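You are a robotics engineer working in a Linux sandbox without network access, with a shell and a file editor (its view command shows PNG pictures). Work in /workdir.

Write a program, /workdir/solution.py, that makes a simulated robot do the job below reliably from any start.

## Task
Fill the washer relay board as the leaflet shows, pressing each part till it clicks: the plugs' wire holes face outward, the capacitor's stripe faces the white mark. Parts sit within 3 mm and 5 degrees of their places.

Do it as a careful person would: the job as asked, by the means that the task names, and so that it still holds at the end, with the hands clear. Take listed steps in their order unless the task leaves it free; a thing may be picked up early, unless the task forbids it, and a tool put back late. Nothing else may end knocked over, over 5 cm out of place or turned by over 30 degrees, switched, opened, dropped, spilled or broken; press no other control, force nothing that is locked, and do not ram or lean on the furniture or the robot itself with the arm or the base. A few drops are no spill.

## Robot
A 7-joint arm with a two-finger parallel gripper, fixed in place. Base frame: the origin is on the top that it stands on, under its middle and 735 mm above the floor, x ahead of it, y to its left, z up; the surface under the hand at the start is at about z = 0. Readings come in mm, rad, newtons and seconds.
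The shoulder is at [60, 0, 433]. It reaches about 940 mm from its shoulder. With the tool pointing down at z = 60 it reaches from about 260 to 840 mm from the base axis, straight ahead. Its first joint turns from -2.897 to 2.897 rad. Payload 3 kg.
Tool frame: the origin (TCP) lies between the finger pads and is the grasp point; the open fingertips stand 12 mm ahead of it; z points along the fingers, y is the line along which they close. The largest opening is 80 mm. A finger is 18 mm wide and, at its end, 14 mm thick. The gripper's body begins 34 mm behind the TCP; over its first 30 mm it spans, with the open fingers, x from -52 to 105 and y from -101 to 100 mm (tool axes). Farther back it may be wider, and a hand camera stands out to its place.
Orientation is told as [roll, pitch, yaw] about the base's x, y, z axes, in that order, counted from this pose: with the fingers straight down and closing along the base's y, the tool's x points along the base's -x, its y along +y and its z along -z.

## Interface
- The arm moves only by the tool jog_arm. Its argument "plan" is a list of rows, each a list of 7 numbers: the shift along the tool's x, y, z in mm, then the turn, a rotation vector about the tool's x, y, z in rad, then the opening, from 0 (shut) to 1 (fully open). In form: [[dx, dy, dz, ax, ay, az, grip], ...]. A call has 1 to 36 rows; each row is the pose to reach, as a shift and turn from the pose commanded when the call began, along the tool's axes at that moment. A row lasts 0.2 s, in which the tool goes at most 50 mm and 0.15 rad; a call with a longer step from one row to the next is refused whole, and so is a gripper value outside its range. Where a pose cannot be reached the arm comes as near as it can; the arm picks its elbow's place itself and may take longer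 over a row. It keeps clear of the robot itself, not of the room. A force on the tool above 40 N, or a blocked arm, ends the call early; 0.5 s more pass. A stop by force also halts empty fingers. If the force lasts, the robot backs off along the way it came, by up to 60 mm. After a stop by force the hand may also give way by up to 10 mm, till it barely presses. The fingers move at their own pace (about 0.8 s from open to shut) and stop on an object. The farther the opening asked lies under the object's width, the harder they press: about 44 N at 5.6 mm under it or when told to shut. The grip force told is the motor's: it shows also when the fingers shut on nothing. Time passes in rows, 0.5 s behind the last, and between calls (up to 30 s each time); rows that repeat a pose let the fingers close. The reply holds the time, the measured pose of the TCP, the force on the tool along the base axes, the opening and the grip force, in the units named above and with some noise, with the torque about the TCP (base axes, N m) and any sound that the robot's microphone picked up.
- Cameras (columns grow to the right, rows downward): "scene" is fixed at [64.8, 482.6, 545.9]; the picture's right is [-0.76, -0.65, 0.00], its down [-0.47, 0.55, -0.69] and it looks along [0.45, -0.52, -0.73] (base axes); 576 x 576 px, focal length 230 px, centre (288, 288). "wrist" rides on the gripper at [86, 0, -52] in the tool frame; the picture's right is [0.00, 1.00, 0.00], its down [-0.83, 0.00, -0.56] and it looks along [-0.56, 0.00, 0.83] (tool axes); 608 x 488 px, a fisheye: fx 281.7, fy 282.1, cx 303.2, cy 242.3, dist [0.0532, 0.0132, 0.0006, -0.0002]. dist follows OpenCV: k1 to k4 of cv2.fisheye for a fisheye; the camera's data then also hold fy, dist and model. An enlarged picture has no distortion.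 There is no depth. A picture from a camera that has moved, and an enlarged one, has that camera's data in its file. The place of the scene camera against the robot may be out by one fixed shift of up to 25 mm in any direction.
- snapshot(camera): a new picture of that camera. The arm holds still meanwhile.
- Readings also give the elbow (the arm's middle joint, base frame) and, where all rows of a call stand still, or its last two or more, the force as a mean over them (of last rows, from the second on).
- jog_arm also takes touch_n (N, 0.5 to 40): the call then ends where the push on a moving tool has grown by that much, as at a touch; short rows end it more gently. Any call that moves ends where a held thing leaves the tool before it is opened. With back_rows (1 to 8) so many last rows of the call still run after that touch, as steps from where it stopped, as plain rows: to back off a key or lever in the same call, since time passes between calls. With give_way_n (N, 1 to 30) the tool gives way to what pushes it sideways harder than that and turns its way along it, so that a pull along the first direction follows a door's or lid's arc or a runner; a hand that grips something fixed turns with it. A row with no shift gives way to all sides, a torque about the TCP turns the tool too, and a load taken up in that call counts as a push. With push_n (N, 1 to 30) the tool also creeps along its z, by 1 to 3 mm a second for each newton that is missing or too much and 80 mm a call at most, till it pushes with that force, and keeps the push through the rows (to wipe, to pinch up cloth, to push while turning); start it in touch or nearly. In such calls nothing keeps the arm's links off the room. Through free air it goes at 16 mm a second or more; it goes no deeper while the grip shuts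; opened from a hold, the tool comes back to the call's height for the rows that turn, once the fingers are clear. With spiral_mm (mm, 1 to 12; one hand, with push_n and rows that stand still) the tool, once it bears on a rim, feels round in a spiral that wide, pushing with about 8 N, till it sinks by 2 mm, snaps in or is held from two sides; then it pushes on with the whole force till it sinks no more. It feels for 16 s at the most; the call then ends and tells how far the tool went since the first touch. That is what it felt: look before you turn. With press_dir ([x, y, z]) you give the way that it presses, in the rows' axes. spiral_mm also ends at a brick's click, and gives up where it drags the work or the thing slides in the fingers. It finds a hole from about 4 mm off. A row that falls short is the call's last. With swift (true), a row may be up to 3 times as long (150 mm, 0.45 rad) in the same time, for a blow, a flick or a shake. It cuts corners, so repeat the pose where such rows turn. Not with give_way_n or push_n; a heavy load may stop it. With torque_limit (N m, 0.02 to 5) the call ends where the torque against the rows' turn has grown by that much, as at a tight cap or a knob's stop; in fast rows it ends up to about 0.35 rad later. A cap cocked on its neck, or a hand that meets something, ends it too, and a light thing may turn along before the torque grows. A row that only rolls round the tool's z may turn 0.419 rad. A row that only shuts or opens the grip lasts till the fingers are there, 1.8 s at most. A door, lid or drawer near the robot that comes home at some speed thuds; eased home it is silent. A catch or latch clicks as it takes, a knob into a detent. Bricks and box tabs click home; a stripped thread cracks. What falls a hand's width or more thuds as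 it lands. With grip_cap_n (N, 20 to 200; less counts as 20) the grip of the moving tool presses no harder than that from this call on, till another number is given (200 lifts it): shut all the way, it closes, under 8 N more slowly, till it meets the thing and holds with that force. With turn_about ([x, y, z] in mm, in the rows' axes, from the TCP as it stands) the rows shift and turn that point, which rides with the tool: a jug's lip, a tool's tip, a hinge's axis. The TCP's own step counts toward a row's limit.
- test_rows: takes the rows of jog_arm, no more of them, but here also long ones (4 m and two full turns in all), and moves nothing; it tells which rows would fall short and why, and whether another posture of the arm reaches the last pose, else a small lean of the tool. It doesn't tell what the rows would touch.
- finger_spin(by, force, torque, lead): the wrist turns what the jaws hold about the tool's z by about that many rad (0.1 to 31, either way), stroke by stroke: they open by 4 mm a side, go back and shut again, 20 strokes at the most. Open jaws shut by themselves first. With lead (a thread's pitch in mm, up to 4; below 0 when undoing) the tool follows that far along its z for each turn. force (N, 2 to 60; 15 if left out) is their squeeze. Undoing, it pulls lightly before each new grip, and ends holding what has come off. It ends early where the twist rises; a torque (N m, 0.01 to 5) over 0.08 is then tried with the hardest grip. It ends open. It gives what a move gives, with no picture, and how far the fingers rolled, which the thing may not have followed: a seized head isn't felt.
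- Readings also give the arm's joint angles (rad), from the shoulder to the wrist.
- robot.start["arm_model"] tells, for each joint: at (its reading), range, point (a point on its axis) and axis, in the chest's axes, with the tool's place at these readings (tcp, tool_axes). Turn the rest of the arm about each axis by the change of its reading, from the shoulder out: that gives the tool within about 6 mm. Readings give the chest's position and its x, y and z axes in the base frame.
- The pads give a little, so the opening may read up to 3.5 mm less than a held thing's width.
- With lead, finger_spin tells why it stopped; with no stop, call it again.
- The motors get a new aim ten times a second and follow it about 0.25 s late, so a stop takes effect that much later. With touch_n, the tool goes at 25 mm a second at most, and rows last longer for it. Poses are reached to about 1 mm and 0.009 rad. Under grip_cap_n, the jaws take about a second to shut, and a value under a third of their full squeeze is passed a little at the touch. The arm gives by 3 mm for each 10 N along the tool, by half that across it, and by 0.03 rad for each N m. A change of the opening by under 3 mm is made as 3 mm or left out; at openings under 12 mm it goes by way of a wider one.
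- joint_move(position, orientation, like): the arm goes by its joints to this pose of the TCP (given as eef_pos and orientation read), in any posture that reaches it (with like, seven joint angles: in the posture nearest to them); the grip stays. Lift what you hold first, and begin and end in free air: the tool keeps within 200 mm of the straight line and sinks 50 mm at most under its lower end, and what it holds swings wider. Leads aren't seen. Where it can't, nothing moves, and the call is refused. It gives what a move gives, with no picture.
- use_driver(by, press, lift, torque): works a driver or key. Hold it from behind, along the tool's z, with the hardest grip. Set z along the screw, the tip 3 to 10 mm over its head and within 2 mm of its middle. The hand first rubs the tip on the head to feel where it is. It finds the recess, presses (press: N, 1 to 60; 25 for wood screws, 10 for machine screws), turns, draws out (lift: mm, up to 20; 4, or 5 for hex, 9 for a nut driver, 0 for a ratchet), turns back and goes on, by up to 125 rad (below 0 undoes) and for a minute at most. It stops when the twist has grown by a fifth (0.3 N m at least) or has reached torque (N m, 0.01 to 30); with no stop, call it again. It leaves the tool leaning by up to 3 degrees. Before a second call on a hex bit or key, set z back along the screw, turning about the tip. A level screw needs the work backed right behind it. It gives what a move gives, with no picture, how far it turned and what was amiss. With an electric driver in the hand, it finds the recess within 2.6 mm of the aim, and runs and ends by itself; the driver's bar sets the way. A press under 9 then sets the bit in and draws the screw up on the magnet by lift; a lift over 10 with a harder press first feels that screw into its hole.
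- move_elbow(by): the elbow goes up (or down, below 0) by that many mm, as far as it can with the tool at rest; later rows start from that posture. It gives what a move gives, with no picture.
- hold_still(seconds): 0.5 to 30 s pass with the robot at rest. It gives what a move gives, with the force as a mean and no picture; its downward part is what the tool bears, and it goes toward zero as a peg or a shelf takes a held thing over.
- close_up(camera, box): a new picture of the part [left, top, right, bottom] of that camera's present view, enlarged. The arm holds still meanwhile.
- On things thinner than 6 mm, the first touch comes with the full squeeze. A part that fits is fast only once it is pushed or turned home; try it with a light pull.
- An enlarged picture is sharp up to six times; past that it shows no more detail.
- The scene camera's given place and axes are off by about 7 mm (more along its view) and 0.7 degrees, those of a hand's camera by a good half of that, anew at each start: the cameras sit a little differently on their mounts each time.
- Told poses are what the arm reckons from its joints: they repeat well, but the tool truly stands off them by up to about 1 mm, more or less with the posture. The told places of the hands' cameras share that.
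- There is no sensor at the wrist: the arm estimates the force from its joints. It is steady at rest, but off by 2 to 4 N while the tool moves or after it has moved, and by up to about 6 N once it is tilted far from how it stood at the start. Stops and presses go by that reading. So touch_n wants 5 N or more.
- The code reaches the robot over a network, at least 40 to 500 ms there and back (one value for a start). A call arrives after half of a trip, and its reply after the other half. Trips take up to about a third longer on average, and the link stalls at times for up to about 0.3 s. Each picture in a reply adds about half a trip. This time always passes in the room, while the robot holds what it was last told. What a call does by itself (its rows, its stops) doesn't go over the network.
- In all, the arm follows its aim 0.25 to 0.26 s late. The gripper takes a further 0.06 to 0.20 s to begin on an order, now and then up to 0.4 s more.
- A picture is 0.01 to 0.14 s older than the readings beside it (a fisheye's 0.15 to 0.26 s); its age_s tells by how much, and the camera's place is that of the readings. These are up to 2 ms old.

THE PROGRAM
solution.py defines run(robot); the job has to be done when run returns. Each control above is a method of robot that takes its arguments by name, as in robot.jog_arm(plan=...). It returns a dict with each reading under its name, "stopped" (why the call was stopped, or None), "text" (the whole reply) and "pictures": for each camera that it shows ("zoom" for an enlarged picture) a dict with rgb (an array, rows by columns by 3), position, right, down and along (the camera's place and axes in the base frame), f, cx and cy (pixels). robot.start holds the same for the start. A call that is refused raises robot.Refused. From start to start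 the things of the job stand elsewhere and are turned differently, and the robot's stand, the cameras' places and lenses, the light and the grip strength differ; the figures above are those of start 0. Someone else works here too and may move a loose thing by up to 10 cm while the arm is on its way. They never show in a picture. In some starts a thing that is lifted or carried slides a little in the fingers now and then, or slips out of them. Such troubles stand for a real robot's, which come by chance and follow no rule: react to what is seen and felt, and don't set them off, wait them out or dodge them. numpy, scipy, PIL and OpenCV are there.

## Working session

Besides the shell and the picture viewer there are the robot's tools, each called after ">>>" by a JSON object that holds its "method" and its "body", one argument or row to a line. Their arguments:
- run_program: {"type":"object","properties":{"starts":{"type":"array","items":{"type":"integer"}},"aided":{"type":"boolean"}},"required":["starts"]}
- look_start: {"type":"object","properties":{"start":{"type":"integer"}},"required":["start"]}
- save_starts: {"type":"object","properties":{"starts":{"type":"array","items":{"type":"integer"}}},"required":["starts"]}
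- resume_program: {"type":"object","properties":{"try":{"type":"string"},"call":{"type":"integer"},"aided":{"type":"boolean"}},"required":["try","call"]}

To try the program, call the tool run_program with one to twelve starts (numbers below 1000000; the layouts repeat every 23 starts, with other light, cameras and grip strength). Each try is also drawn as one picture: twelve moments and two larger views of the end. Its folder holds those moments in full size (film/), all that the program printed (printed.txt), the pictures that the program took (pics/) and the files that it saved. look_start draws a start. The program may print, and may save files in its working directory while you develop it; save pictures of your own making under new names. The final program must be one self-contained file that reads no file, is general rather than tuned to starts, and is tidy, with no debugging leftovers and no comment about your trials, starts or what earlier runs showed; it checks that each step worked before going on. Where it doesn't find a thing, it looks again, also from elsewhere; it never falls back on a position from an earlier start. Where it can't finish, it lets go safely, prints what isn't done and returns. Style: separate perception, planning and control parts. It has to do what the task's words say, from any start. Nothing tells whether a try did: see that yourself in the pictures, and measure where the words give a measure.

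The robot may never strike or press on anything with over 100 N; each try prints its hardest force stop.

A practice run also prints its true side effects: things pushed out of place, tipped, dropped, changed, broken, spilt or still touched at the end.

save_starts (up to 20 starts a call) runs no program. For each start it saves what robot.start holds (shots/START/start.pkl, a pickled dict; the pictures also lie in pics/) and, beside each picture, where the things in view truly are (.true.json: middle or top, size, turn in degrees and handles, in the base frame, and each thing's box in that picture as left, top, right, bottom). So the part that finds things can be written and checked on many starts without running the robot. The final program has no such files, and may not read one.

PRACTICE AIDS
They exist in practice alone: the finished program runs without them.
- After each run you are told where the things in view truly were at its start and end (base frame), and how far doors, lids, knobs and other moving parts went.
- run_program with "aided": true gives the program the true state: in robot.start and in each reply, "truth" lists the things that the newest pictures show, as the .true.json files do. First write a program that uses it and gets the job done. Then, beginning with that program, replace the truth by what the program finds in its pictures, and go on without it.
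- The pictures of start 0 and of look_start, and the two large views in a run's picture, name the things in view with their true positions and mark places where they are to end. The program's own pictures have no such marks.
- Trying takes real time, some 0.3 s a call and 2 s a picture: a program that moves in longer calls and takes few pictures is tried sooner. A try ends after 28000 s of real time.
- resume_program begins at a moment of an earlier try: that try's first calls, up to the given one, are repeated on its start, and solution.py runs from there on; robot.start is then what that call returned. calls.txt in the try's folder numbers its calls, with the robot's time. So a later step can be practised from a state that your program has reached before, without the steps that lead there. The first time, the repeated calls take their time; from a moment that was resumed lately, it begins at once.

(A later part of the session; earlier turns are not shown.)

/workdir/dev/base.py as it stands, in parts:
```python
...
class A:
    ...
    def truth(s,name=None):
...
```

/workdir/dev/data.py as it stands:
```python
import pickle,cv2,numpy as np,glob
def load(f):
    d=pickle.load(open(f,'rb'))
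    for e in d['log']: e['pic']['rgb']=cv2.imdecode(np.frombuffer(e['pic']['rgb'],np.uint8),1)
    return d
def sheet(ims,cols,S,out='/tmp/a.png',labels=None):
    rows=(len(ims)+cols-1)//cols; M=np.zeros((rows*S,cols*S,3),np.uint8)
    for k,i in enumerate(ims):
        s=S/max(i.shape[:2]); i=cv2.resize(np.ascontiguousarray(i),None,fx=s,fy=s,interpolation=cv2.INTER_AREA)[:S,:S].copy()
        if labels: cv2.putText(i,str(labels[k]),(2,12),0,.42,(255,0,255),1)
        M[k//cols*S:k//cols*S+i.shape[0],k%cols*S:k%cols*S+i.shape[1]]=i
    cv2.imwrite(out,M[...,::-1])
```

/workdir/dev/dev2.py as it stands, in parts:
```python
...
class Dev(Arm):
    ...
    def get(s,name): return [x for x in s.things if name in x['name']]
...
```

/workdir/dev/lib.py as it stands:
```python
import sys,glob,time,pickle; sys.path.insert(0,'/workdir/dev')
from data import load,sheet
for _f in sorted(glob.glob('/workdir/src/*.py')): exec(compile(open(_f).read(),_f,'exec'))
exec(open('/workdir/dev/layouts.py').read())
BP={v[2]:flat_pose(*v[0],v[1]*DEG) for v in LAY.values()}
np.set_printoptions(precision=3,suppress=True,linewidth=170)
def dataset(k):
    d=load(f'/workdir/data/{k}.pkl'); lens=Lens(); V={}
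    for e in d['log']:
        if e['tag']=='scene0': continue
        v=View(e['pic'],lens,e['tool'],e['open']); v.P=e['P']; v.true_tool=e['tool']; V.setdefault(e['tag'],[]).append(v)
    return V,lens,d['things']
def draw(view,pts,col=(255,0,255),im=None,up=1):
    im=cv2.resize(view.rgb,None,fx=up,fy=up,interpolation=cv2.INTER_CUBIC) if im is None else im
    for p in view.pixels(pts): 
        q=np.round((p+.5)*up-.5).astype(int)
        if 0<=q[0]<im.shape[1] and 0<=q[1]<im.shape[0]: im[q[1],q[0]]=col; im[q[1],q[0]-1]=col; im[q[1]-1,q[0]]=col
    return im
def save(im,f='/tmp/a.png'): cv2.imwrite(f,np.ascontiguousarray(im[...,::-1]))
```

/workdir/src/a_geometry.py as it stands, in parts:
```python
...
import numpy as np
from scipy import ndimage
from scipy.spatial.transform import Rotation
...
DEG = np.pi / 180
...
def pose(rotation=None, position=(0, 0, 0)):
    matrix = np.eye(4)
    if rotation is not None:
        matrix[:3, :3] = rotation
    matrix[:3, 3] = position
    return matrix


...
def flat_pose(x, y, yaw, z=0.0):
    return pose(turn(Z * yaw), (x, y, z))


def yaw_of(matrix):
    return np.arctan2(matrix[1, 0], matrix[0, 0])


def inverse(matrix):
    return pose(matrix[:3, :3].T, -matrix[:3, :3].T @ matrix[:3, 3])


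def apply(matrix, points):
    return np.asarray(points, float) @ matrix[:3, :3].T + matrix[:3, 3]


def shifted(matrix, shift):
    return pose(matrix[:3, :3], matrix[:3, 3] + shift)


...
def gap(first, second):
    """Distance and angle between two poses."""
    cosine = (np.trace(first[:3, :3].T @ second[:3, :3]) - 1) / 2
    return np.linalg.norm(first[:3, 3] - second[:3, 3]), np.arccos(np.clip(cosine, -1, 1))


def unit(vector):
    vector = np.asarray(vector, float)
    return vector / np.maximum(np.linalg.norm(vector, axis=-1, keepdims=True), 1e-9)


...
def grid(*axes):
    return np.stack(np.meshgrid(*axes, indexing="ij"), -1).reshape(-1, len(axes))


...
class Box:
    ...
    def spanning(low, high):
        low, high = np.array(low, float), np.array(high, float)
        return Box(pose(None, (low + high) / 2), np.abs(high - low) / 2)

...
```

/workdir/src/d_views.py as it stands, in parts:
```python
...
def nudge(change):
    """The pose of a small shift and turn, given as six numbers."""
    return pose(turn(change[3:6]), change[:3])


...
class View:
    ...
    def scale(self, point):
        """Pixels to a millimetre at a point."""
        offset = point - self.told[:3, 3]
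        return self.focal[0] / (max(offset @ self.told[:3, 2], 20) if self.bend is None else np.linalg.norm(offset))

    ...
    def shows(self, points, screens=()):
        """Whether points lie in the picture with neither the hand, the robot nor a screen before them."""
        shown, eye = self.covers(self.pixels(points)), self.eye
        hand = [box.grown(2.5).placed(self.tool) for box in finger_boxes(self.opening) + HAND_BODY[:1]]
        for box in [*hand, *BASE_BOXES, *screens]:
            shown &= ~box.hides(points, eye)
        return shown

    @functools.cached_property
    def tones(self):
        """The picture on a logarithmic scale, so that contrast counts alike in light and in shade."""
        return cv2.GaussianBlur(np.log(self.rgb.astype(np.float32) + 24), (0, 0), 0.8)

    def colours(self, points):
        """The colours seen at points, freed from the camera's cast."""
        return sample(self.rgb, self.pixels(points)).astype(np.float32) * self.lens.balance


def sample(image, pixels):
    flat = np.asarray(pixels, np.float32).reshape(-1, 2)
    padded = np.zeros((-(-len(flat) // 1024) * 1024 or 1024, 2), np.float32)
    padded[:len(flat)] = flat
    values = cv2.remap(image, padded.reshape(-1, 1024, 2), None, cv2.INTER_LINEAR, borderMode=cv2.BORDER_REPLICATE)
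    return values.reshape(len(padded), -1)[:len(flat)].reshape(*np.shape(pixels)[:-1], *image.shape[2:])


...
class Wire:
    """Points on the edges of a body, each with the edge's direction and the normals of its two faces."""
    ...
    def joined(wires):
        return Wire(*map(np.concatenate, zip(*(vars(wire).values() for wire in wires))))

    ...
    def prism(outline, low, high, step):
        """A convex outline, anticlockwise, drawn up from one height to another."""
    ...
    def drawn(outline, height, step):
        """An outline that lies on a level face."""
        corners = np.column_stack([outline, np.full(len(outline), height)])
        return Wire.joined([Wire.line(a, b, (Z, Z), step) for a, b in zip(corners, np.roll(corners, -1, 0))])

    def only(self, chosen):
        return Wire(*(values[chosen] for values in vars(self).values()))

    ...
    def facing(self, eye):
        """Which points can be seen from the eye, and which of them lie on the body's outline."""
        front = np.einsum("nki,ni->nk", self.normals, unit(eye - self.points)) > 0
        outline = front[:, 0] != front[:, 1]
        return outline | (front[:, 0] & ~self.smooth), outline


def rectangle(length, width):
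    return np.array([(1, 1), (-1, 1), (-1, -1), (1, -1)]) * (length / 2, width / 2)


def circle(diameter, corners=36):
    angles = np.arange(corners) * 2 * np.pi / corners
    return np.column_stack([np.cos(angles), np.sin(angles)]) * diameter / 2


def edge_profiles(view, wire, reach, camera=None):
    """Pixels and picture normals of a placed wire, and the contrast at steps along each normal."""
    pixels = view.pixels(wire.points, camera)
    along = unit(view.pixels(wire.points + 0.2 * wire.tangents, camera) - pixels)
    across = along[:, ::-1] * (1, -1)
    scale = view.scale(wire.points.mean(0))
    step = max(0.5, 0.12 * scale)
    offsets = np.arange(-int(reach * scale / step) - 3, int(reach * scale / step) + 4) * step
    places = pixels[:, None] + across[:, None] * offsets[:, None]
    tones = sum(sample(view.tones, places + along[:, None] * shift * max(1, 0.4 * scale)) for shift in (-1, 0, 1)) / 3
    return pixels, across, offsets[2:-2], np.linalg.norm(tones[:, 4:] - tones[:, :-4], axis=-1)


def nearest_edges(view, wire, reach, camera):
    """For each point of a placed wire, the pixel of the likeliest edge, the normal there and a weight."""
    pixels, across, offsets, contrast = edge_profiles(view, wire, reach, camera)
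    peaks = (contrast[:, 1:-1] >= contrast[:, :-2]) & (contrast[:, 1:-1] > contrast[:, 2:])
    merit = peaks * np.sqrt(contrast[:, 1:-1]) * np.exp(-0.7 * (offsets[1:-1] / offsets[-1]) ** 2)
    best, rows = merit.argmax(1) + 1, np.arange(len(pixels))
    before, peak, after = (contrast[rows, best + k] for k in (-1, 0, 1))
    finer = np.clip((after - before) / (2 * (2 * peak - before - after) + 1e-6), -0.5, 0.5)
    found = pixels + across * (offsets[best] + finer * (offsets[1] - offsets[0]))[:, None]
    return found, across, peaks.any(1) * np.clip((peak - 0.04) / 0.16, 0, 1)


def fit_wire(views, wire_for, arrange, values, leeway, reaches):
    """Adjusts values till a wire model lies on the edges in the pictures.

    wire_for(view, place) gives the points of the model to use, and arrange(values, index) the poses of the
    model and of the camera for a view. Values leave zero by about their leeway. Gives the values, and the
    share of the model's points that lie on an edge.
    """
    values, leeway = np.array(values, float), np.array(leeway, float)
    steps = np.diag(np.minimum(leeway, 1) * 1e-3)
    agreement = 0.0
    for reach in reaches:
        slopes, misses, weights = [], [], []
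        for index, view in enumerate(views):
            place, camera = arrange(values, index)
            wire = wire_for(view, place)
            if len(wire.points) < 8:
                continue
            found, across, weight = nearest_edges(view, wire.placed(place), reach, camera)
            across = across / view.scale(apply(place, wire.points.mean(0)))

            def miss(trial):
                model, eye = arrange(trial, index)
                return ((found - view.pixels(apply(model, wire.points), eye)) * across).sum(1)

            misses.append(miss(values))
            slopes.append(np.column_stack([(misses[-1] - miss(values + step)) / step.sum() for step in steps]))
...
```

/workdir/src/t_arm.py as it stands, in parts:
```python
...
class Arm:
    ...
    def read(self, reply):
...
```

```bash
cd /workdir
cat > src/c_job.py <<'E'


# ======================================================================================
# The job: the parts, the board and the leaflet's steps
# ======================================================================================

@dataclass(frozen=True)
class Kind:
    """A kind of part. Its x is its long side, its z points up when it is fitted, its front looks along -y.

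    A mark is the axis and side of a face, a rectangle on that face (middle and size along the other two axes),
    and how much lighter (above 0) or darker than the face it looks.
    """
    name: str
    size: tuple
    colour: str
    marks: tuple = ()
    round: bool = False
    keyed: bool = False

    @property
    def half(self):
        return np.array(self.size) / 2


TRANSFORMER = Kind("transformer", (32, 27, 26), "orange")
CAPACITOR = Kind("capacitor", (18, 18, 30), "blue", round=True, keyed=True)
HEAT_SINK = Kind("heat sink", (28, 16, 26), "metal")
HEATER_RELAY = Kind("heater relay", (28, 13, 22), "yellow")
CUBE_RELAY = Kind("cube relay", (19, 15, 21), "black")
BUZZER = Kind("buzzer", (16, 16, 16), "black", round=True)
FUSE = Kind("fuse carrier", (25, 11, 18), "green")
RED_PLUG = Kind("red plug", (13, 13, 19), "red", keyed=True)
WHITE_PLUG = Kind("white plug", (18, 13, 19), "white", keyed=True)
BLUE_PLUG = Kind("blue plug", (23, 13, 19), "blue", keyed=True)


@dataclass(frozen=True)
class Socket:
    """A socket of the board. The board's x runs along its rows, its y away from the edge with the plugs."""
    name: str
    kind: Kind
    x: float
    y: float
    step: int

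    @property
    def seat(self):
        """The pose of the fitted part on the board: wire holes and stripe look along -y."""
        return pose(None, (self.x, self.y, SOCKET_FLOOR + self.kind.half[2]))


SOCKETS = [
    Socket("C1", CAPACITOR, -20, 38, 2), Socket("T1", TRANSFORMER, -68, 36, 2),
    Socket("K4", HEATER_RELAY, 73, 38, 3), Socket("HS", HEAT_SINK, 24, 38, 3),
    Socket("K1", CUBE_RELAY, -66, -2, 4), Socket("K2", CUBE_RELAY, -21, -2, 4), Socket("K3", CUBE_RELAY, 24, -2, 4),
    Socket("F1", FUSE, -70, -42, 5), Socket("BZ", BUZZER, 72, -2, 5),
    Socket("J3", BLUE_PLUG, 69, -42, 6), Socket("J2", WHITE_PLUG, 20, -42, 6), Socket("J1", RED_PLUG, -24, -42, 6),
]
KINDS = list(dict.fromkeys(socket.kind for socket in SOCKETS))

# Heights over the bench, and the fixture in the board's axes.
BOARD_TOP, SOCKET_FLOOR, SOCKET_TOP = 20.4, 22.0, 27.0
SOCKET_WALL, SOCKET_PLAY = 2.9, 0.6
PLATE = Box.spanning((-335, -80, 0), (335, 80, 9))
PLATE_TOP = 9.0
FRAME = Box.spanning((-108.5, -68.5, 0), (108.5, 68.5, 26))
FRAME_TOP, RIM_WIDTH = 26.0, 8.0
E
cat > src/e_board.py <<'E'


# ======================================================================================
# Perception: the board
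# ======================================================================================

def outline_of(kind, margin=0.0):
    length, width = 2 * (kind.half[:2] + margin)
    return circle(length) if kind.round else rectangle(length, width)


def socket_wire(socket):
    tight = 0.3 if socket.kind.round else 0.0
    walls = Wire.prism(outline_of(socket.kind, SOCKET_WALL - tight), BOARD_TOP, SOCKET_TOP, 1.6)
    mouth = Wire.drawn(outline_of(socket.kind, SOCKET_PLAY - tight), SOCKET_TOP, 1.6)
    return Wire.joined([walls, mouth]).placed(flat_pose(socket.x, socket.y, 0))


BOARD_WIRE = Wire.joined([socket_wire(socket) for socket in SOCKETS]
                         + [Wire.drawn(rectangle(*2 * (FRAME.half[:2] - inset)), FRAME_TOP, 5) for inset in (0, RIM_WIDTH)])
SOCKET_TINTS = {"F1": (-0.7, -0.4), "J1": (1.0, 0.1), "J3": (-0.4, 0.6)}
BOARD_TINT, PLATE_TINT = (0.3, -0.9), (-0.15, 0.15)


def tints(colours):
    """Red and blue against green, on a logarithmic scale: a colour without its brightness."""
    tones = np.log(np.asarray(colours, np.float32) + 8)
    return tones[..., ::2] - tones[..., 1:2]


def ground_points(frame, half_x, half_y, step, height):
    """A level grid of points round a frame's origin, as rows along y and columns along x."""
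    xs, ys = np.meshgrid(np.arange(-half_x, half_x + 1e-6, step), np.arange(-half_y, half_y + 1e-6, step))
    return apply(frame, np.stack([xs, ys, np.full_like(xs, height)], -1))


def board_pattern(points):
    """The tints of the empty board and of its surroundings at points in its axes, and where they are known."""
    x, y = np.abs(points[..., 0]), np.abs(points[..., 1])
    pattern = np.zeros((*x.shape, 2), np.float32)
    pattern[(x > FRAME.half[0]) | (y > FRAME.half[1])] = PLATE_TINT
    pattern[(x < FRAME.half[0] - RIM_WIDTH) & (y < FRAME.half[1] - RIM_WIDTH)] = BOARD_TINT
    for socket in SOCKETS:
        inside = (np.abs(points[..., :2] - (socket.x, socket.y)) < socket.kind.half[:2] + SOCKET_WALL).all(-1)
        pattern[inside] = SOCKET_TINTS.get(socket.name, (0, 0))
    return pattern, (x < 175) & (y < PLATE.half[1])


def spot_board(view, around, reach, step=3.0):
    """The likeliest rough pose of the board near a place, by its colours."""
    ground = ground_points(pose(None, (*around[:2], 0)), reach + 195, reach + 195, step, SOCKET_FLOOR)
    seen = tints(view.colours(ground))
    shown = view.shows(ground)
    seen = np.clip(seen - np.median(seen[shown], 0), -1, 1) * shown[..., None]
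    best = (-np.inf, None)
    for yaw in np.arange(0, 360, 3) * DEG:
        pattern, known = board_pattern(ground_points(flat_pose(0, 0, -yaw), 195, 195, step, 0))
        pattern = (pattern - pattern[known].mean(0)) * known[..., None]
        match = cv2.matchTemplate(seen.astype(np.float32), pattern.astype(np.float32), cv2.TM_CCORR)
        row, column = np.unravel_index(match.argmax(), match.shape)
        middle = ground[row + len(pattern) // 2, column + len(pattern) // 2]
        best = max(best, (match.max(), flat_pose(*middle[:2], yaw)), key=lambda entry: entry[0])
    return best[1]


def visible_wire(wire, screens=()):
    """A chooser of those points of a wire that a view shows."""
    def choose(view, place):
        placed = wire.placed(place)
        return wire.only(placed.facing(view.eye)[0] & view.shows(placed.points, screens))
    return choose


def best_shift(view, wire, reach, step):
    """The level shift that lays a placed wire best on the picture's edges, and how well it does."""
    wire = wire.only(slice(None, None, max(1, len(wire.points) // 260)))
    middle = wire.points.mean(0)
    pixels = view.pixels(wire.points)
    across = unit(view.pixels(wire.points + 0.2 * wire.tangents) - pixels)[:, ::-1] * (1, -1)
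    shifts = grid(*[np.arange(-reach, reach + 1e-6, step)] * 2, [0])
    slopes = np.stack([view.pixels(wire.points + axis) - pixels for axis in (X, Y)])
    places = pixels + np.einsum("sa,anc->snc", shifts[:, :2], slopes)
    side = across * max(1.0, 0.6 * step * view.scale(middle))
    contrast = np.linalg.norm(sample(view.tones, places + side) - sample(view.tones, places - side), axis=-1)
    merit = np.sqrt(np.minimum(contrast, 0.6)).mean(1)
    return shifts[merit.argmax()], merit.max()


def fit_board(view, guess, screens=(), reach=14.0, swing=4 * DEG):
    """The board's pose as one picture shows it, and the share of its edges that were found."""
    choose = visible_wire(BOARD_WIRE, screens)
    wire = choose(view, guess)
    if len(wire.points) < 120:
        return guess, 0.0
    turned = [guess @ flat_pose(0, 0, angle) for angle in np.arange(-swing, swing + 1e-6, 1 * DEG)]
    shifts = [best_shift(view, wire.placed(place), reach, 1.0) for place in turned]
    index = np.argmax([merit for _, merit in shifts])
    start = shifted(turned[index], shifts[index][0] + Z * SOCKET_TOP)
    lowered = pose(None, -Z * SOCKET_TOP)
    change, agreement = fit_wire([view], choose, lambda values, _: (start @ nudge(values) @ lowered, view.camera),
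                                 np.zeros(6), (5, 5, 5, 0.02, 0.02, 0.03), (2, 2, 1.5, 1.2, 1, 0.8, 0.8))
    return start @ nudge(change) @ lowered, agreement


def level(view, board):
    """The level pose at the board's true height that looks like a fitted one."""
    middle = apply(board, Z * SOCKET_TOP)
    ray = middle - view.eye
    return flat_pose(*(middle + ray * (SOCKET_TOP - middle[2]) / ray[2])[:2], yaw_of(board))


def calibrate(views, boards):
    """The error of the camera's mount and the board's pose that explain the poses fitted in several pictures."""
    marks = grid((-70, 70), (-42, 38), [SOCKET_TOP])
    seen = [view.pixels(apply(board, marks)) for view, board in zip(views, boards)]
    start = level(views[0], boards[0])

    def misses(values):
        board = start @ nudge(values[6:])
        rows = [(view.pixels(apply(board, marks), view.told @ nudge(values[:6])) - pixels).ravel()
                / view.scale(board[:3, 3]) / 0.5 for view, pixels in zip(views, seen)]
        return np.concatenate([*rows, values / (4, 4, 4, 0.008, 0.008, 0.008, 50, 50, 0.5, 0.002, 0.002, 1)])

    values = optimize.least_squares(misses, np.zeros(12), x_scale=(1, 1, 1, 0.005, 0.005, 0.005) * 2).x
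    board = start @ nudge(values[6:])
    return values[:6], flat_pose(*board[:2, 3], yaw_of(board)), np.abs(misses(values)[:-12]).max() * 0.5


def colour_balance(views, board):
    """Factors for red, green and blue that make the grey sockets' rims grey."""
    rims = apply(board, np.concatenate([
        Wire.drawn(outline_of(socket.kind, 1.8), SOCKET_TOP, 2).points + (socket.x, socket.y, 0)
        for socket in SOCKETS if socket.y > -20]))
    colours = np.concatenate([sample(view.rgb, view.pixels(rims[view.shows(rims)])) for view in views])
    red, blue = np.exp(-np.median(tints(colours[colours.max(1) < 250]), 0))
    return np.array([red, 1, blue], np.float32)
E
sed -i 's/^from scipy import ndimage$/from scipy import ndimage, optimize/' src/a_geometry.py
cat > dev/t_board.py <<'E'
exec(open('/workdir/dev/lib.py').read())
CAL={}
for k in range(23):
    V,lens,th=dataset(k); t=time.time()
    g=spot_board(V['over'][0],np.array([270,0,0]),480); t1=time.time()-t
    e=inverse(BP[k])@g
    v=V['over_board'][0]; b,ag=fit_board(v,g); g2=level(v,b)
    views=[];boards=[];ags=[ag]
    for v in V['board']:
        b,a=fit_board(v,g2,reach=18,swing=1*DEG); ags.append(a)
        if a>.4: views.append(v); boards.append(b)
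    lens.error,B,worst=calibrate(views,boards); e2=inverse(BP[k])@B
    lens.balance=colour_balance(views,B)
    print(k,e[:2,3].round(),round(yaw_of(e)/DEG),np.round(ags,2),'|',e2[:2,3].round(2),round(yaw_of(e2)/DEG,2),round(worst,2),lens.error[:3].round(1),lens.balance,round(t1,1),round(time.time()-t,1))
    CAL[k]=(lens.error,lens.balance,B)
pickle.dump(CAL,open('/workdir/data/cal.pkl','wb'))
E
python3 dev/t_board.py
```

```text
0 [4. 4.] 0 [0.61 0.7  0.68 0.69] | [-0.04  0.75] -0.26 0.36 [ 0.7 -4.   1.1] [0.973 1.    0.99 ] 2.1 2.6
1 [-8. -4.] 0 [0.41 0.41 0.39 0.47] | [-0.22  2.31] -0.15 0.58 [-1.4  6.   5.2] [1.041 1.    0.966] 2.1 2.5
2 [ 8. -7.] 0 [0.63 0.44 0.68 0.66 0.7 ] | [-0.78 -0.22] -0.74 1.55 [4.9 8.7 0.9] [1.012 1.    0.99 ] 2.0 2.5
3 [-7. -3.] 0 [0.62 0.69 0.67 0.69] | [-0.61 -0.09] -0.19 0.39 [0.5 1.4 3.6] [1.026 1.    1.01 ] 2.1 2.6
4 [-1. -2.] 0 [0.65 0.72 0.71 0.7  0.72] | [-0.28  0.34] -0.05 0.63 [-0.8  1.5 -1.5] [1.026 1.    0.976] 2.1 2.6
5 [ 5. -5.] 0 [0.65 0.69 0.67 0.66 0.7 ] | [-0.62 -0.95] -0.62 0.64 [ 2.4  0.6 -0.5] [1.    1.    0.975] 2.0 2.6
6 [-4.  5.] 0 [0.64 0.68 0.69 0.71] | [ 0.3  -0.29] 0.05 0.42 [-4.3 -1.   3.2] [1.056 1.    0.95 ] 2.0 2.4
7 [5. 1.] 0 [0.66 0.72 0.72 0.7  0.72] | [ 0.39 -0.77] 0.13 0.4 [ 3.2  0.3 -1. ] [0.973 1.    1.008] 2.0 2.5
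8 [-4. -2.] 0 [0.55 0.42 0.29 0.36 0.34] | [-0.62  5.32] 0.26 0.65 [-0.   1.7 -4.6] [0.967 1.    1.025] 2.1 2.6
9 [-1.  1.] 0 [0.66 0.71 0.69 0.69 0.72] | [0.45 0.23] -0.24 0.27 [-1.7 -3.2  0.8] [1.052 1.    0.913] 2.1 2.6
10 [ 4. -5.] 0 [0.66 0.69 0.65 0.41 0.72] | [-0.31  0.44] -0.07 1.2 [ 2.   4.1 -2.4] [1.041 1.    0.959] 2.1 2.7
11 [-7. -2.] 0 [0.65 0.67 0.64 0.64 0.68] | [ 0.03 -0.55] -0.33 0.42 [-3.8  1.1 -3.3] [0.992 1.    0.972] 2.0 2.6Traceback (most recent call last):
  File "/workdir/dev/t_board.py", line 12, in <module>
    lens.error,B,worst=calibrate(views,boards); e2=inverse(BP[k])@B
                       ~~~~~~~~~^^^^^^^^^^^^^^
  File "/workdir/src/e_board.py", line 116, in calibrate
    start = level(views[0], boards[0])
                  ~~~~~^^^
IndexError: list index out of range
```

```bash
cd /workdir && cat > /tmp/v.py <<'E'
exec(open('/workdir/dev/lib.py').read())
ims=[]
for k in (8,12,1):
    V,lens,th=dataset(k)
    g=spot_board(V['over'][0],np.array([270,0,0]),480); print(inverse(BP[k])@g)
    v=V['over_board'][0]; b,ag=fit_board(v,g); g2=level(v,b); print(ag,inverse(BP[k])@b)
    ims.append(draw(v,apply(b,visible_wire(BOARD_WIRE)(v,b).points)))
    v=V['board'][0]; b,ag=fit_board(v,g2,reach=18,swing=DEG); print(ag)
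    ims.append(draw(v,apply(b,visible_wire(BOARD_WIRE)(v,b).points)))
sheet(ims,3,608)
E
python3 /tmp/v.py
```

```text
[[ 1.  0.  0. -4.]
 [-0.  1.  0. -2.]
 [ 0.  0.  1.  0.]
 [ 0.  0.  0.  1.]]
0.5540524705885589 [[  1.     -0.006  -0.007  -2.066]
 [  0.006   1.     -0.012  -1.025]
 [  0.007   0.012   1.    -10.09 ]
 [  0.      0.      0.      1.   ]]
0.42326389683367294
[[ 1.  0.  0.  3.]
 [-0.  1.  0. -2.]
 [ 0.  0.  1.  0.]
 [ 0.  0.  0.  1.]]
0.6474215261857743 [[ 1.    -0.003 -0.002  1.601]
 [ 0.003  1.     0.001  0.07 ]
 [ 0.002 -0.001  1.    -9.189]
 [ 0.     0.     0.     1.   ]]
0.3364473293857068
[[ 1.     0.     0.    -7.778]
 [-0.     1.     0.    -3.536]
 [ 0.     0.     1.     0.   ]
 [ 0.     0.     0.     1.   ]]
0.4115337255842167 [[ 1.     0.001 -0.004 -4.79 ]
 [-0.001  1.    -0.002 -2.648]
 [ 0.004  0.002  1.     2.829]
 [ 0.     0.     0.     1.   ]]
0.4119934024295864
```

View /tmp/a.png

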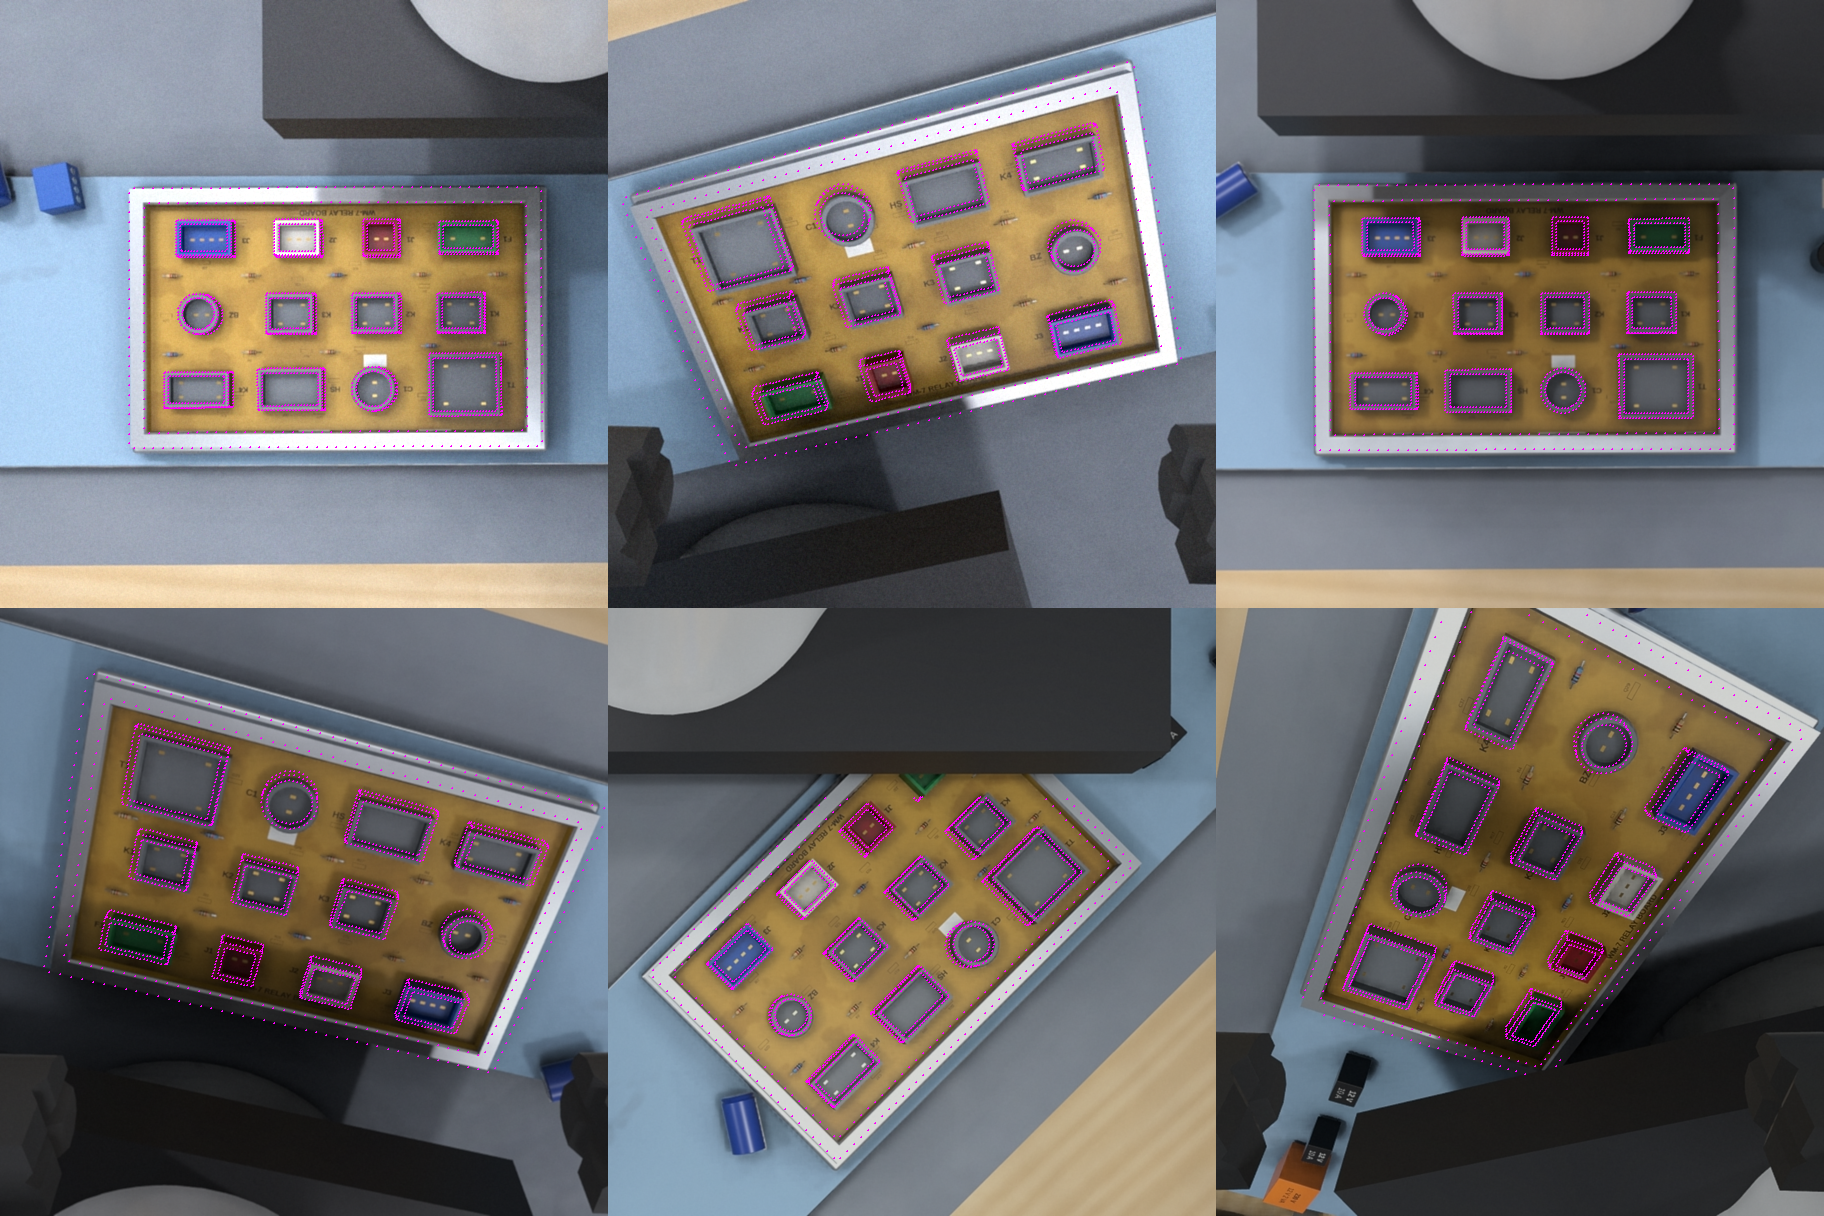

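```bash
cd /workdir && python3 - <<'E'
s=open('src/d_views.py').read()
s=s.replace('''    def colours(self, points):''','''    @functools.cached_property
    def hues(self):
        """The picture without its brightness, in which shadows and creases have no edges."""
        return cv2.GaussianBlur(tints(self.rgb), (0, 0), 1.2)

    def colours(self, points):''')
s=s.replace('''def sample(image, pixels):''','''def tints(colours):
    """Red and blue against green, on a logarithmic scale: a colour without its brightness."""
    tones = np.log(np.asarray(colours, np.float32) + 8)
    return tones[..., ::2] - tones[..., 1:2]


def sample(image, pixels):''')
s=s.replace("def edge_profiles(view, wire, reach, camera=None):","def edge_profiles(view, wire, reach, camera, layer):")
s=s.replace("    tones = sum(sample(view.tones, places + along[:, None] * shift * max(1, 0.4 * scale)) for shift in (-1, 0, 1)) / 3\n","    along = along[:, None] * max(1, 0.4 * scale)\n    tones = sum(sample(getattr(view, layer), places + along * shift) for shift in (-1, 0, 1)) / 3\n")
s=s.replace("def nearest_edges(view, wire, reach, camera):","def nearest_edges(view, wire, reach, camera, layer):").replace("edge_profiles(view, wire, reach, camera)\n","edge_profiles(view, wire, reach, camera, layer)\n")
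s=s.replace("def fit_wire(views, wire_for, arrange, values, leeway, reaches):",'def fit_wire(views, wire_for, arrange, values, leeway, reaches, layer="tones"):').replace("wire.placed(place), reach, camera)","wire.placed(place), reach, camera, layer)")
open('src/d_views.py','w').write(s)
s=open('src/e_board.py').read()
a=s.index('def tints('); b=s.index('def ground_points')
s=s[:a]+s[b:]
a=s.index('def visible_wire'); b=s.index('def level(')
s=s[:a]+'''def visible_wire(wire, screens=(), outline=False):
    """A chooser of those points of a wire, or of its outline, that a view shows."""
    def choose(view, place):
        placed = wire.placed(place)
        return wire.only(placed.facing(view.eye)[outline] & view.shows(placed.points, screens))
    return choose


def best_shift(view, wire, reach, step, layer):
    """The level shift that lays a placed wire best on the picture's edges, and how well it does."""
    wire = wire.only(slice(None, None, max(1, len(wire.points) // 260)))
    pixels = view.pixels(wire.points)
    across = unit(view.pixels(wire.points + 0.2 * wire.tangents) - pixels)[:, ::-1] * (1, -1)
    shifts = grid(*[np.arange(-reach, reach + 1e-6, step)] * 2, [0])
    slopes = np.stack([view.pixels(wire.points + axis) - pixels for axis in (X, Y)])
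    places = pixels + np.einsum("sa,anc->snc", shifts[:, :2], slopes)
    side, image = across * max(1.0, step * view.scale(wire.points.mean(0))), getattr(view, layer)
    contrast = np.linalg.norm(sample(image, places + side) - sample(image, places - side), axis=-1)
    merit = np.sqrt(np.minimum(contrast, 0.6)).mean(1)
    return shifts[merit.argmax()], merit.max()


def fit_board(view, guess, screens=(), reach=16.0, swing=4 * DEG):
    """The board's pose as one picture shows it, and the share of its edges that were found."""
    outlines = visible_wire(BOARD_WIRE, screens, outline=True)
    wire = outlines(view, guess)
    if len(wire.points) < 60:
        return guess, 0.0
    turned = [guess @ flat_pose(0, 0, angle) for angle in np.arange(-swing, swing + 1e-6, 2 * DEG)]
    shifts = [best_shift(view, wire.placed(place), reach, 2.0, "hues") for place in turned]
    index = np.argmax([merit for _, merit in shifts])
    start = shifted(turned[index], shifts[index][0] + Z * SOCKET_TOP)

    def arrange(values, _):
        return start @ nudge(values) @ pose(None, -Z * SOCKET_TOP), view.camera

    leeway = (5, 5, 5, 0.02, 0.02, 0.03)
    change, _ = fit_wire([view], outlines, arrange, np.zeros(6), leeway, (5, 4, 3, 2), "hues")
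    change, agreement = fit_wire([view], visible_wire(BOARD_WIRE, screens), arrange, change, leeway, (1.4, 1, 0.8, 0.8))
    return arrange(change, 0)[0], agreement


'''+s[b:]
open('src/e_board.py','w').write(s)
E
sed -i 's/reach=18,swing=1\*DEG/reach=18,swing=0/' dev/t_board.py; python3 dev/t_board.py
```

```text
0 [4. 4.] 0 [0.62 0.7  0.68 0.69] | [-0.04  0.75] -0.26 0.36 [ 0.7 -4.   1.1] [0.973 1.    0.99 ] 2.1 2.5
1 [-8. -4.] 0 [0.64 0.71 0.7  0.72] | [0.21 0.61] 0.01 0.45 [ 0.5  4.7 10.5] [1.038 1.    0.967] 2.1 2.4
2 [ 8. -7.] 0 [0.63 0.69 0.68 0.66 0.71] | [-1.08 -0.2 ] -0.35 0.33 [2.8 8.9 0.5] [1.012 1.    0.99 ] 2.1 2.5
3 [-7. -3.] 0 [0.62 0.69 0.67 0.69] | [-0.61 -0.09] -0.19 0.39 [0.5 1.4 3.6] [1.026 1.    1.011] 2.1 2.4
4 [-1. -2.] 0 [0.65 0.72 0.71 0.7  0.72] | [-0.28  0.34] -0.05 0.63 [-0.8  1.5 -1.5] [1.026 1.    0.976] 2.1 2.5
5 [ 5. -5.] 0 [0.65 0.68 0.67 0.66 0.7 ] | [-0.62 -0.95] -0.62 0.64 [ 2.4  0.6 -0.5] [1.    1.    0.975] 2.1 2.5
6 [-4.  5.] 0 [0.64 0.68 0.69 0.71] | [ 0.31 -0.29] 0.05 0.42 [-4.3 -1.   3.2] [1.056 1.    0.95 ] 2.1 2.4
7 [5. 1.] 0 [0.66 0.72 0.72 0.7  0.72] | [ 0.39 -0.77] 0.13 0.4 [ 3.2  0.3 -1. ] [0.973 1.    1.008] 2.1 2.5
8 [-4. -2.] 0 [0.66 0.7  0.69 0.68 0.7 ] | [-0.73 -0.34] 0.11 0.29 [  0.    2.5 -10.9] [1.031 1.    0.944] 2.1 2.5
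9 [-1.  1.] 0 [0.66 0.71 0.69 0.7  0.71] | [0.45 0.23] -0.24 0.27 [-1.7 -3.2  0.8] [1.052 1.    0.913] 2.1 2.5
10 [ 4. -5.] 0 [0.66 0.69 0.65 0.68 0.72] | [-0.04  0.34] -0.22 0.35 [ 3.1  2.9 -3.4] [1.043 1.    0.957] 2.1 2.5
11 [-7. -2.] 0 [0.65 0.67 0.64 0.64 0.68] | [ 0.03 -0.54] -0.33 0.42 [-3.8  1.1 -3.3] [0.992 1.    0.972] 2.1 2.5
12 [ 3. -2.] 0 [0.65 0.7  0.65 0.67 0.7 ] | [1.55 1.59] 0.02 0.59 [ -1.8   0.4 -10.3] [1.022 1.    0.956] 2.1 2.5
13 [ 6. -5.] 0 [0.66 0.7  0.68 0.68 0.7 ] | [-0.94 -0.69] -0.21 0.62 [3.9 0.6 3.1] [1.062 1.    1.007] 2.1 2.4
14 [ 2. -5.] 0 [0.65 0.71 0.7  0.7  0.73] | [-0.04 -1.02] 0.16 0.79 [-0.8 -0.   1.3] [1.057 1.    0.919] 2.1 2.5
15 [4. 1.] 0 [0.68 0.71 0.66 0.72 0.7 ] | [-0.75 -0.13] 0.06 0.54 [ 1.  -1.4  3. ] [1.025 1.    0.962] 2.1 2.4
16 [ 1. -2.] 0 [0.68 0.7  0.65 0.69 0.7 ] | [0.2  0.06] -0.13 0.93 [ 0.3  1.4 -4.4] [1.06  1.    0.897] 2.1 2.4
17 [-1.  1.] 0 [0.63 0.66 0.65 0.64 0.67] | [-0.06 -0.03] -0.04 0.44 [-4.5 -2.4  1.3] [1.02  1.    0.929] 2.1 2.5
18 [ 7. -5.] 0 [0.67 0.66 0.65 0.66 0.72] | [0.45 0.67] 0.01 0.56 [ 4.6  0.1 -4.6] [1.008 1.    0.957] 2.2 2.6
19 [5. 4.] 0 [0.68 0.72 0.7  0.71 0.71] | [0.32 0.01] -0.19 0.94 [-3.  -2.7  7.8] [0.945 1.    0.971] 2.3 2.7
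20 [-2.  1.] 0 [0.63 0.7  0.67 0.69 0.71] | [ 0.48 -0.38] 0.0 0.15 [-0.4 -2.5  6.8] [1.062 1.    0.963] 2.2 2.6Traceback (most recent call last):
  File "/workdir/dev/t_board.py", line 12, in <module>
    lens.error,B,worst=calibrate(views,boards); e2=inverse(BP[k])@B
                       ~~~~~~~~~^^^^^^^^^^^^^^
  File "/workdir/src/e_board.py", line 113, in calibrate
    start = level(views[0], boards[0])
                  ~~~~~^^^
IndexError: list index out of range
```

```bash
cd /workdir && cat > /tmp/v.py <<'E'
exec(open('/workdir/dev/lib.py').read())
ims=[]
for k in (21,):
    V,lens,th=dataset(k)
    g=spot_board(V['over'][0],np.array([270,0,0]),480); print(inverse(BP[k])@g)
    ims.append(draw(V['over'][0],apply(g,BOARD_WIRE.points[::5])))
    v=V['over_board'][0]; b,ag=fit_board(v,g); g2=level(v,b); print(ag,inverse(BP[k])@b)
    ims.append(draw(v,apply(b,visible_wire(BOARD_WIRE)(v,b).points)))
    v=V['board'][0]; b,ag=fit_board(v,g2,reach=18,swing=DEG); print(ag)
    ims.append(draw(v,apply(b,visible_wire(BOARD_WIRE)(v,b).points)))
sheet(ims,3,608)
E
python3 /tmp/v.py
```

```text
[[  0.809  -0.588   0.    420.021]
 [  0.588   0.809   0.     35.355]
 [  0.      0.      1.      0.   ]
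 [  0.      0.      0.      1.   ]]
0.0 [[  0.809  -0.588   0.    420.021]
 [  0.588   0.809   0.     35.355]
 [  0.      0.      1.      0.   ]
 [  0.      0.      0.      1.   ]]
0.0
```

View /tmp/a.png

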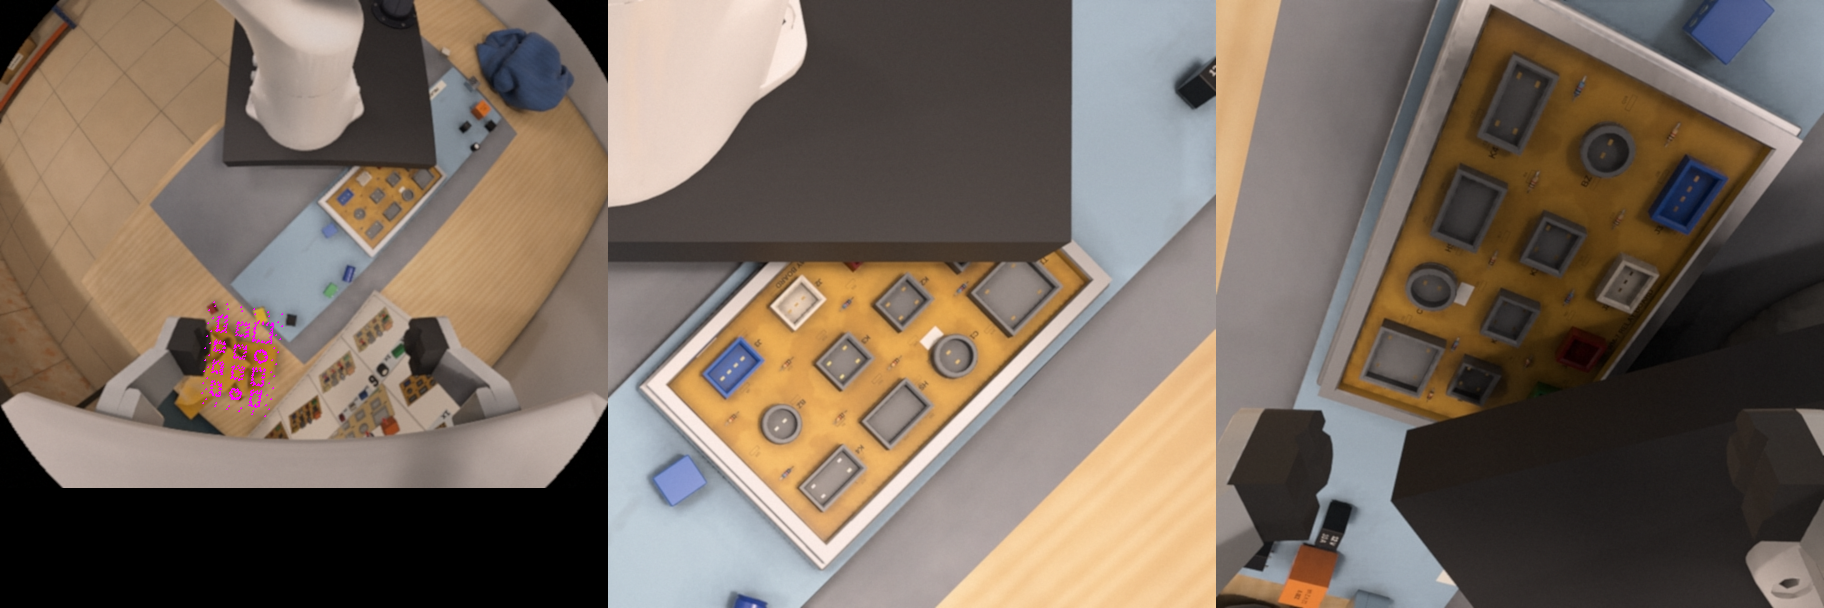

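```bash
cd /workdir && python3 - <<'E'
s=open('src/e_board.py').read()
a=s.index('def spot_board'); b=s.index('def visible_wire')
s=s[:a]+'''def spot_board(view, around, reach, step=4.0):
    """Rough poses of the board near a place, by its colours; the likeliest comes first."""
    ground = ground_points(pose(None, (*around[:2], 0)), reach + 196, reach + 196, step, SOCKET_FLOOR)
    shown = view.shows(ground).astype(np.float32)[..., None]
    seen = np.clip(tints(view.colours(ground)), -1.1, 1.1) * shown

    def sums(image, pattern):
        return cv2.matchTemplate(image.astype(np.float32), pattern.astype(np.float32), cv2.TM_CCORR)

    found = []
    for yaw in np.arange(0, 360, 4) * DEG:
        pattern, known = board_pattern(ground_points(flat_pose(0, 0, -yaw), 196, 196, step, 0))
        pattern = (pattern - pattern[known].mean(0)) * known[..., None]
        count = sums(shown, known) + 1
        means = [sums(seen[..., channel], known) / count for channel in (0, 1)]
        spread = sums((seen ** 2).sum(-1), known) - count * (means[0] ** 2 + means[1] ** 2)
        match = sums(seen, pattern) - sum(means[channel] * sums(shown, pattern[..., channel]) for channel in (0, 1))
        match /= np.sqrt((np.maximum(spread, 0) + 0.02 * known.sum()) * (pattern ** 2).sum())
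        row, column = np.unravel_index(match.argmax(), match.shape)
        found.append((match.max(), flat_pose(*ground[row + len(pattern) // 2, column + len(pattern) // 2, :2], yaw)))
    distinct = []
    for _, place in sorted(found, key=lambda entry: -entry[0]):
        if all(gap(place, other)[0] > 40 or gap(place, other)[1] > 1 for other in distinct):
            distinct.append(place)
    return distinct[:4]


'''+s[b:]
open('src/e_board.py','w').write(s)
E
sed -i 's/np.array(\[270,0,0\]),480); t1/np.array([270,0,0]),480)[0]; t1/' dev/t_board.py; python3 dev/t_board.py | cut -c1-110
```

```text
0 [5. 4.] 1 [0.62 0.7  0.68 0.69] | [-0.04  0.75] -0.26 0.36 [ 0.7 -4.   1.1] [0.973 1.    0.99 ] 1.9 2.2
1 [-7. -3.] 1 [0.64 0.71 0.7  0.72] | [0.21 0.61] 0.01 0.45 [ 0.5  4.7 10.5] [1.038 1.    0.968] 1.8 2.2
2 [ 8. -8.] -1 [0.64 0.69 0.68 0.66 0.71] | [-1.08 -0.2 ] -0.35 0.32 [2.8 8.9 0.5] [1.012 1.    0.99 ] 1.8 2.2
3 [-6. -2.] 1 [0.62 0.69 0.67 0.69] | [-0.61 -0.09] -0.19 0.39 [0.5 1.4 3.6] [1.026 1.    1.011] 1.8 2.2
4 [-3. -4.] 2 [0.65 0.72 0.71 0.7  0.72] | [-0.28  0.34] -0.05 0.63 [-0.8  1.5 -1.5] [1.026 1.    0.976] 1.8 2
5 [ 5. -4.] -2 [0.65 0.68 0.67 0.66 0.7 ] | [-0.62 -0.95] -0.62 0.65 [ 2.4  0.6 -0.5] [1.    1.    0.975] 1.8 
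6 [-4.  6.] 1 [0.64 0.68 0.69 0.71] | [ 0.3  -0.28] 0.05 0.42 [-4.3 -1.   3.2] [1.056 1.    0.95 ] 1.8 2.1
7 [5. 0.] 2 [0.66 0.72 0.72 0.7  0.72] | [ 0.39 -0.77] 0.13 0.4 [ 3.2  0.3 -1. ] [0.973 1.    1.008] 1.8 2.2
8 [-3. -4.] 2 [0.66 0.7  0.69 0.68 0.7 ] | [-0.73 -0.34] 0.11 0.29 [  0.    2.5 -10.9] [1.031 1.    0.944] 1.7
9 [1. 0.] -2 [0.66 0.71 0.69 0.7  0.71] | [0.45 0.23] -0.24 0.27 [-1.7 -3.2  0.8] [1.052 1.    0.913] 1.7 2.1
10 [ 5. -8.] -2 [0.66 0.69 0.65 0.68 0.72] | [-0.04  0.34] -0.22 0.35 [ 3.1  2.9 -3.4] [1.043 1.    0.957] 1.7
11 [-7.  0.] -2 [0.65 0.67 0.64 0.64 0.68] | [ 0.03 -0.54] -0.33 0.42 [-3.8  1.1 -3.3] [0.992 1.    0.972] 1.7
12 [1. 0.] -2 [0.65 0.7  0.65 0.67 0.7 ] | [1.55 1.59] 0.02 0.59 [ -1.8   0.4 -10.3] [1.022 1.    0.956] 1.7 2
13 [ 5. -4.] -2 [0.66 0.7  0.68 0.68 0.71] | [-0.94 -0.69] -0.2 0.62 [3.9 0.6 3.1] [1.062 1.    1.007] 1.8 2.2
14 [ 1. -4.] 2 [0.65 0.71 0.7  0.7  0.73] | [-0.04 -1.02] 0.16 0.79 [-0.8 -0.   1.3] [1.057 1.    0.919] 1.7 2
15 [5. 0.] 2 [0.68 0.71 0.66 0.72 0.69] | [-0.75 -0.13] 0.06 0.54 [ 1.  -1.4  3. ] [1.025 1.    0.962] 1.7 2.1
16 [1. 0.] -2 [0.68 0.7  0.65 0.69 0.7 ] | [0.2  0.06] -0.13 0.93 [ 0.3  1.4 -4.4] [1.06  1.    0.897] 1.7 2.1
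17 [-3.  0.] -2 [0.63 0.66 0.65 0.64 0.67] | [-0.06 -0.03] -0.04 0.43 [-4.5 -2.4  1.3] [1.02  1.    0.929] 1.7
18 [ 9. -4.] -2 [0.67 0.66 0.65 0.66 0.72] | [0.45 0.67] 0.01 0.55 [ 4.6  0.1 -4.6] [1.008 1.    0.957] 1.8 2.
19 [5. 4.] 2 [0.68 0.72 0.7  0.71 0.71] | [0.32 0.01] -0.19 0.94 [-3.  -2.7  7.8] [0.945 1.    0.971] 1.8 2.2
20 [-3.  0.] 2 [0.63 0.7  0.67 0.69 0.71] | [ 0.48 -0.38] 0.0 0.15 [-0.4 -2.5  6.8] [1.062 1.    0.963] 1.8 2.
21 [-2. -2.] 1 [0.66 0.66 0.67 0.67] | [-0.18 -0.2 ] -0.31 0.33 [-1.4  1.  -5.4] [0.93  1.    1.038] 1.7 2.0
22 [ 1. -4.] 2 [0.68 0.71 0.71 0.68 0.71] | [-0.39  0.14] 0.2 0.31 [-2.   1.5  2.8] [1.033 1.    0.963] 1.7 2.
```

```bash
cd /workdir
cat >> dev/lib.py <<'E'
def cdataset(k):
    V,lens,th=dataset(k); lens.error,lens.balance,B=pickle.load(open('/workdir/data/cal.pkl','rb'))[k]
    return V,lens,th,B
NAMES={'small transformer':TRANSFORMER,'can capacitor':CAPACITOR,'heat sink':HEAT_SINK,'heater relay':HEATER_RELAY,'cube relay':CUBE_RELAY,'round buzzer':BUZZER,'fuse carrier':FUSE,'red terminal plug':RED_PLUG,'white terminal plug':WHITE_PLUG,'blue terminal plug':BLUE_PLUG}
def crop(v,P,r,S=96,im=None):
    c=v.pixels(np.array(P,float)); h=r*v.scale(np.array(P,float))
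    M=np.array([[2*h/S,0,c[0]-h],[0,2*h/S,c[1]-h]])
    return cv2.warpAffine(v.rgb if im is None else im,M,(S,S),flags=cv2.WARP_INVERSE_MAP|cv2.INTER_LINEAR)
E
cat > /tmp/v.py <<'E'
exec(open('/workdir/dev/lib.py').read())
rows=[]
for k in range(23):
    V,lens,th,B=cdataset(k); row=[]
    for n in NAMES:
        vs=V.get('far:'+n,[])
        for j in range(3 if 'cube' in n else 1):
            row.append(np.clip(crop(vs[j],vs[j].P,28,80)*lens.balance,0,255).astype('u1') if j<len(vs) else np.zeros((80,80,3),'u1'))
    rows.append(np.vstack(row))
save(np.hstack(rows))
E
python3 /tmp/v.py
```

```text
(no output)
```

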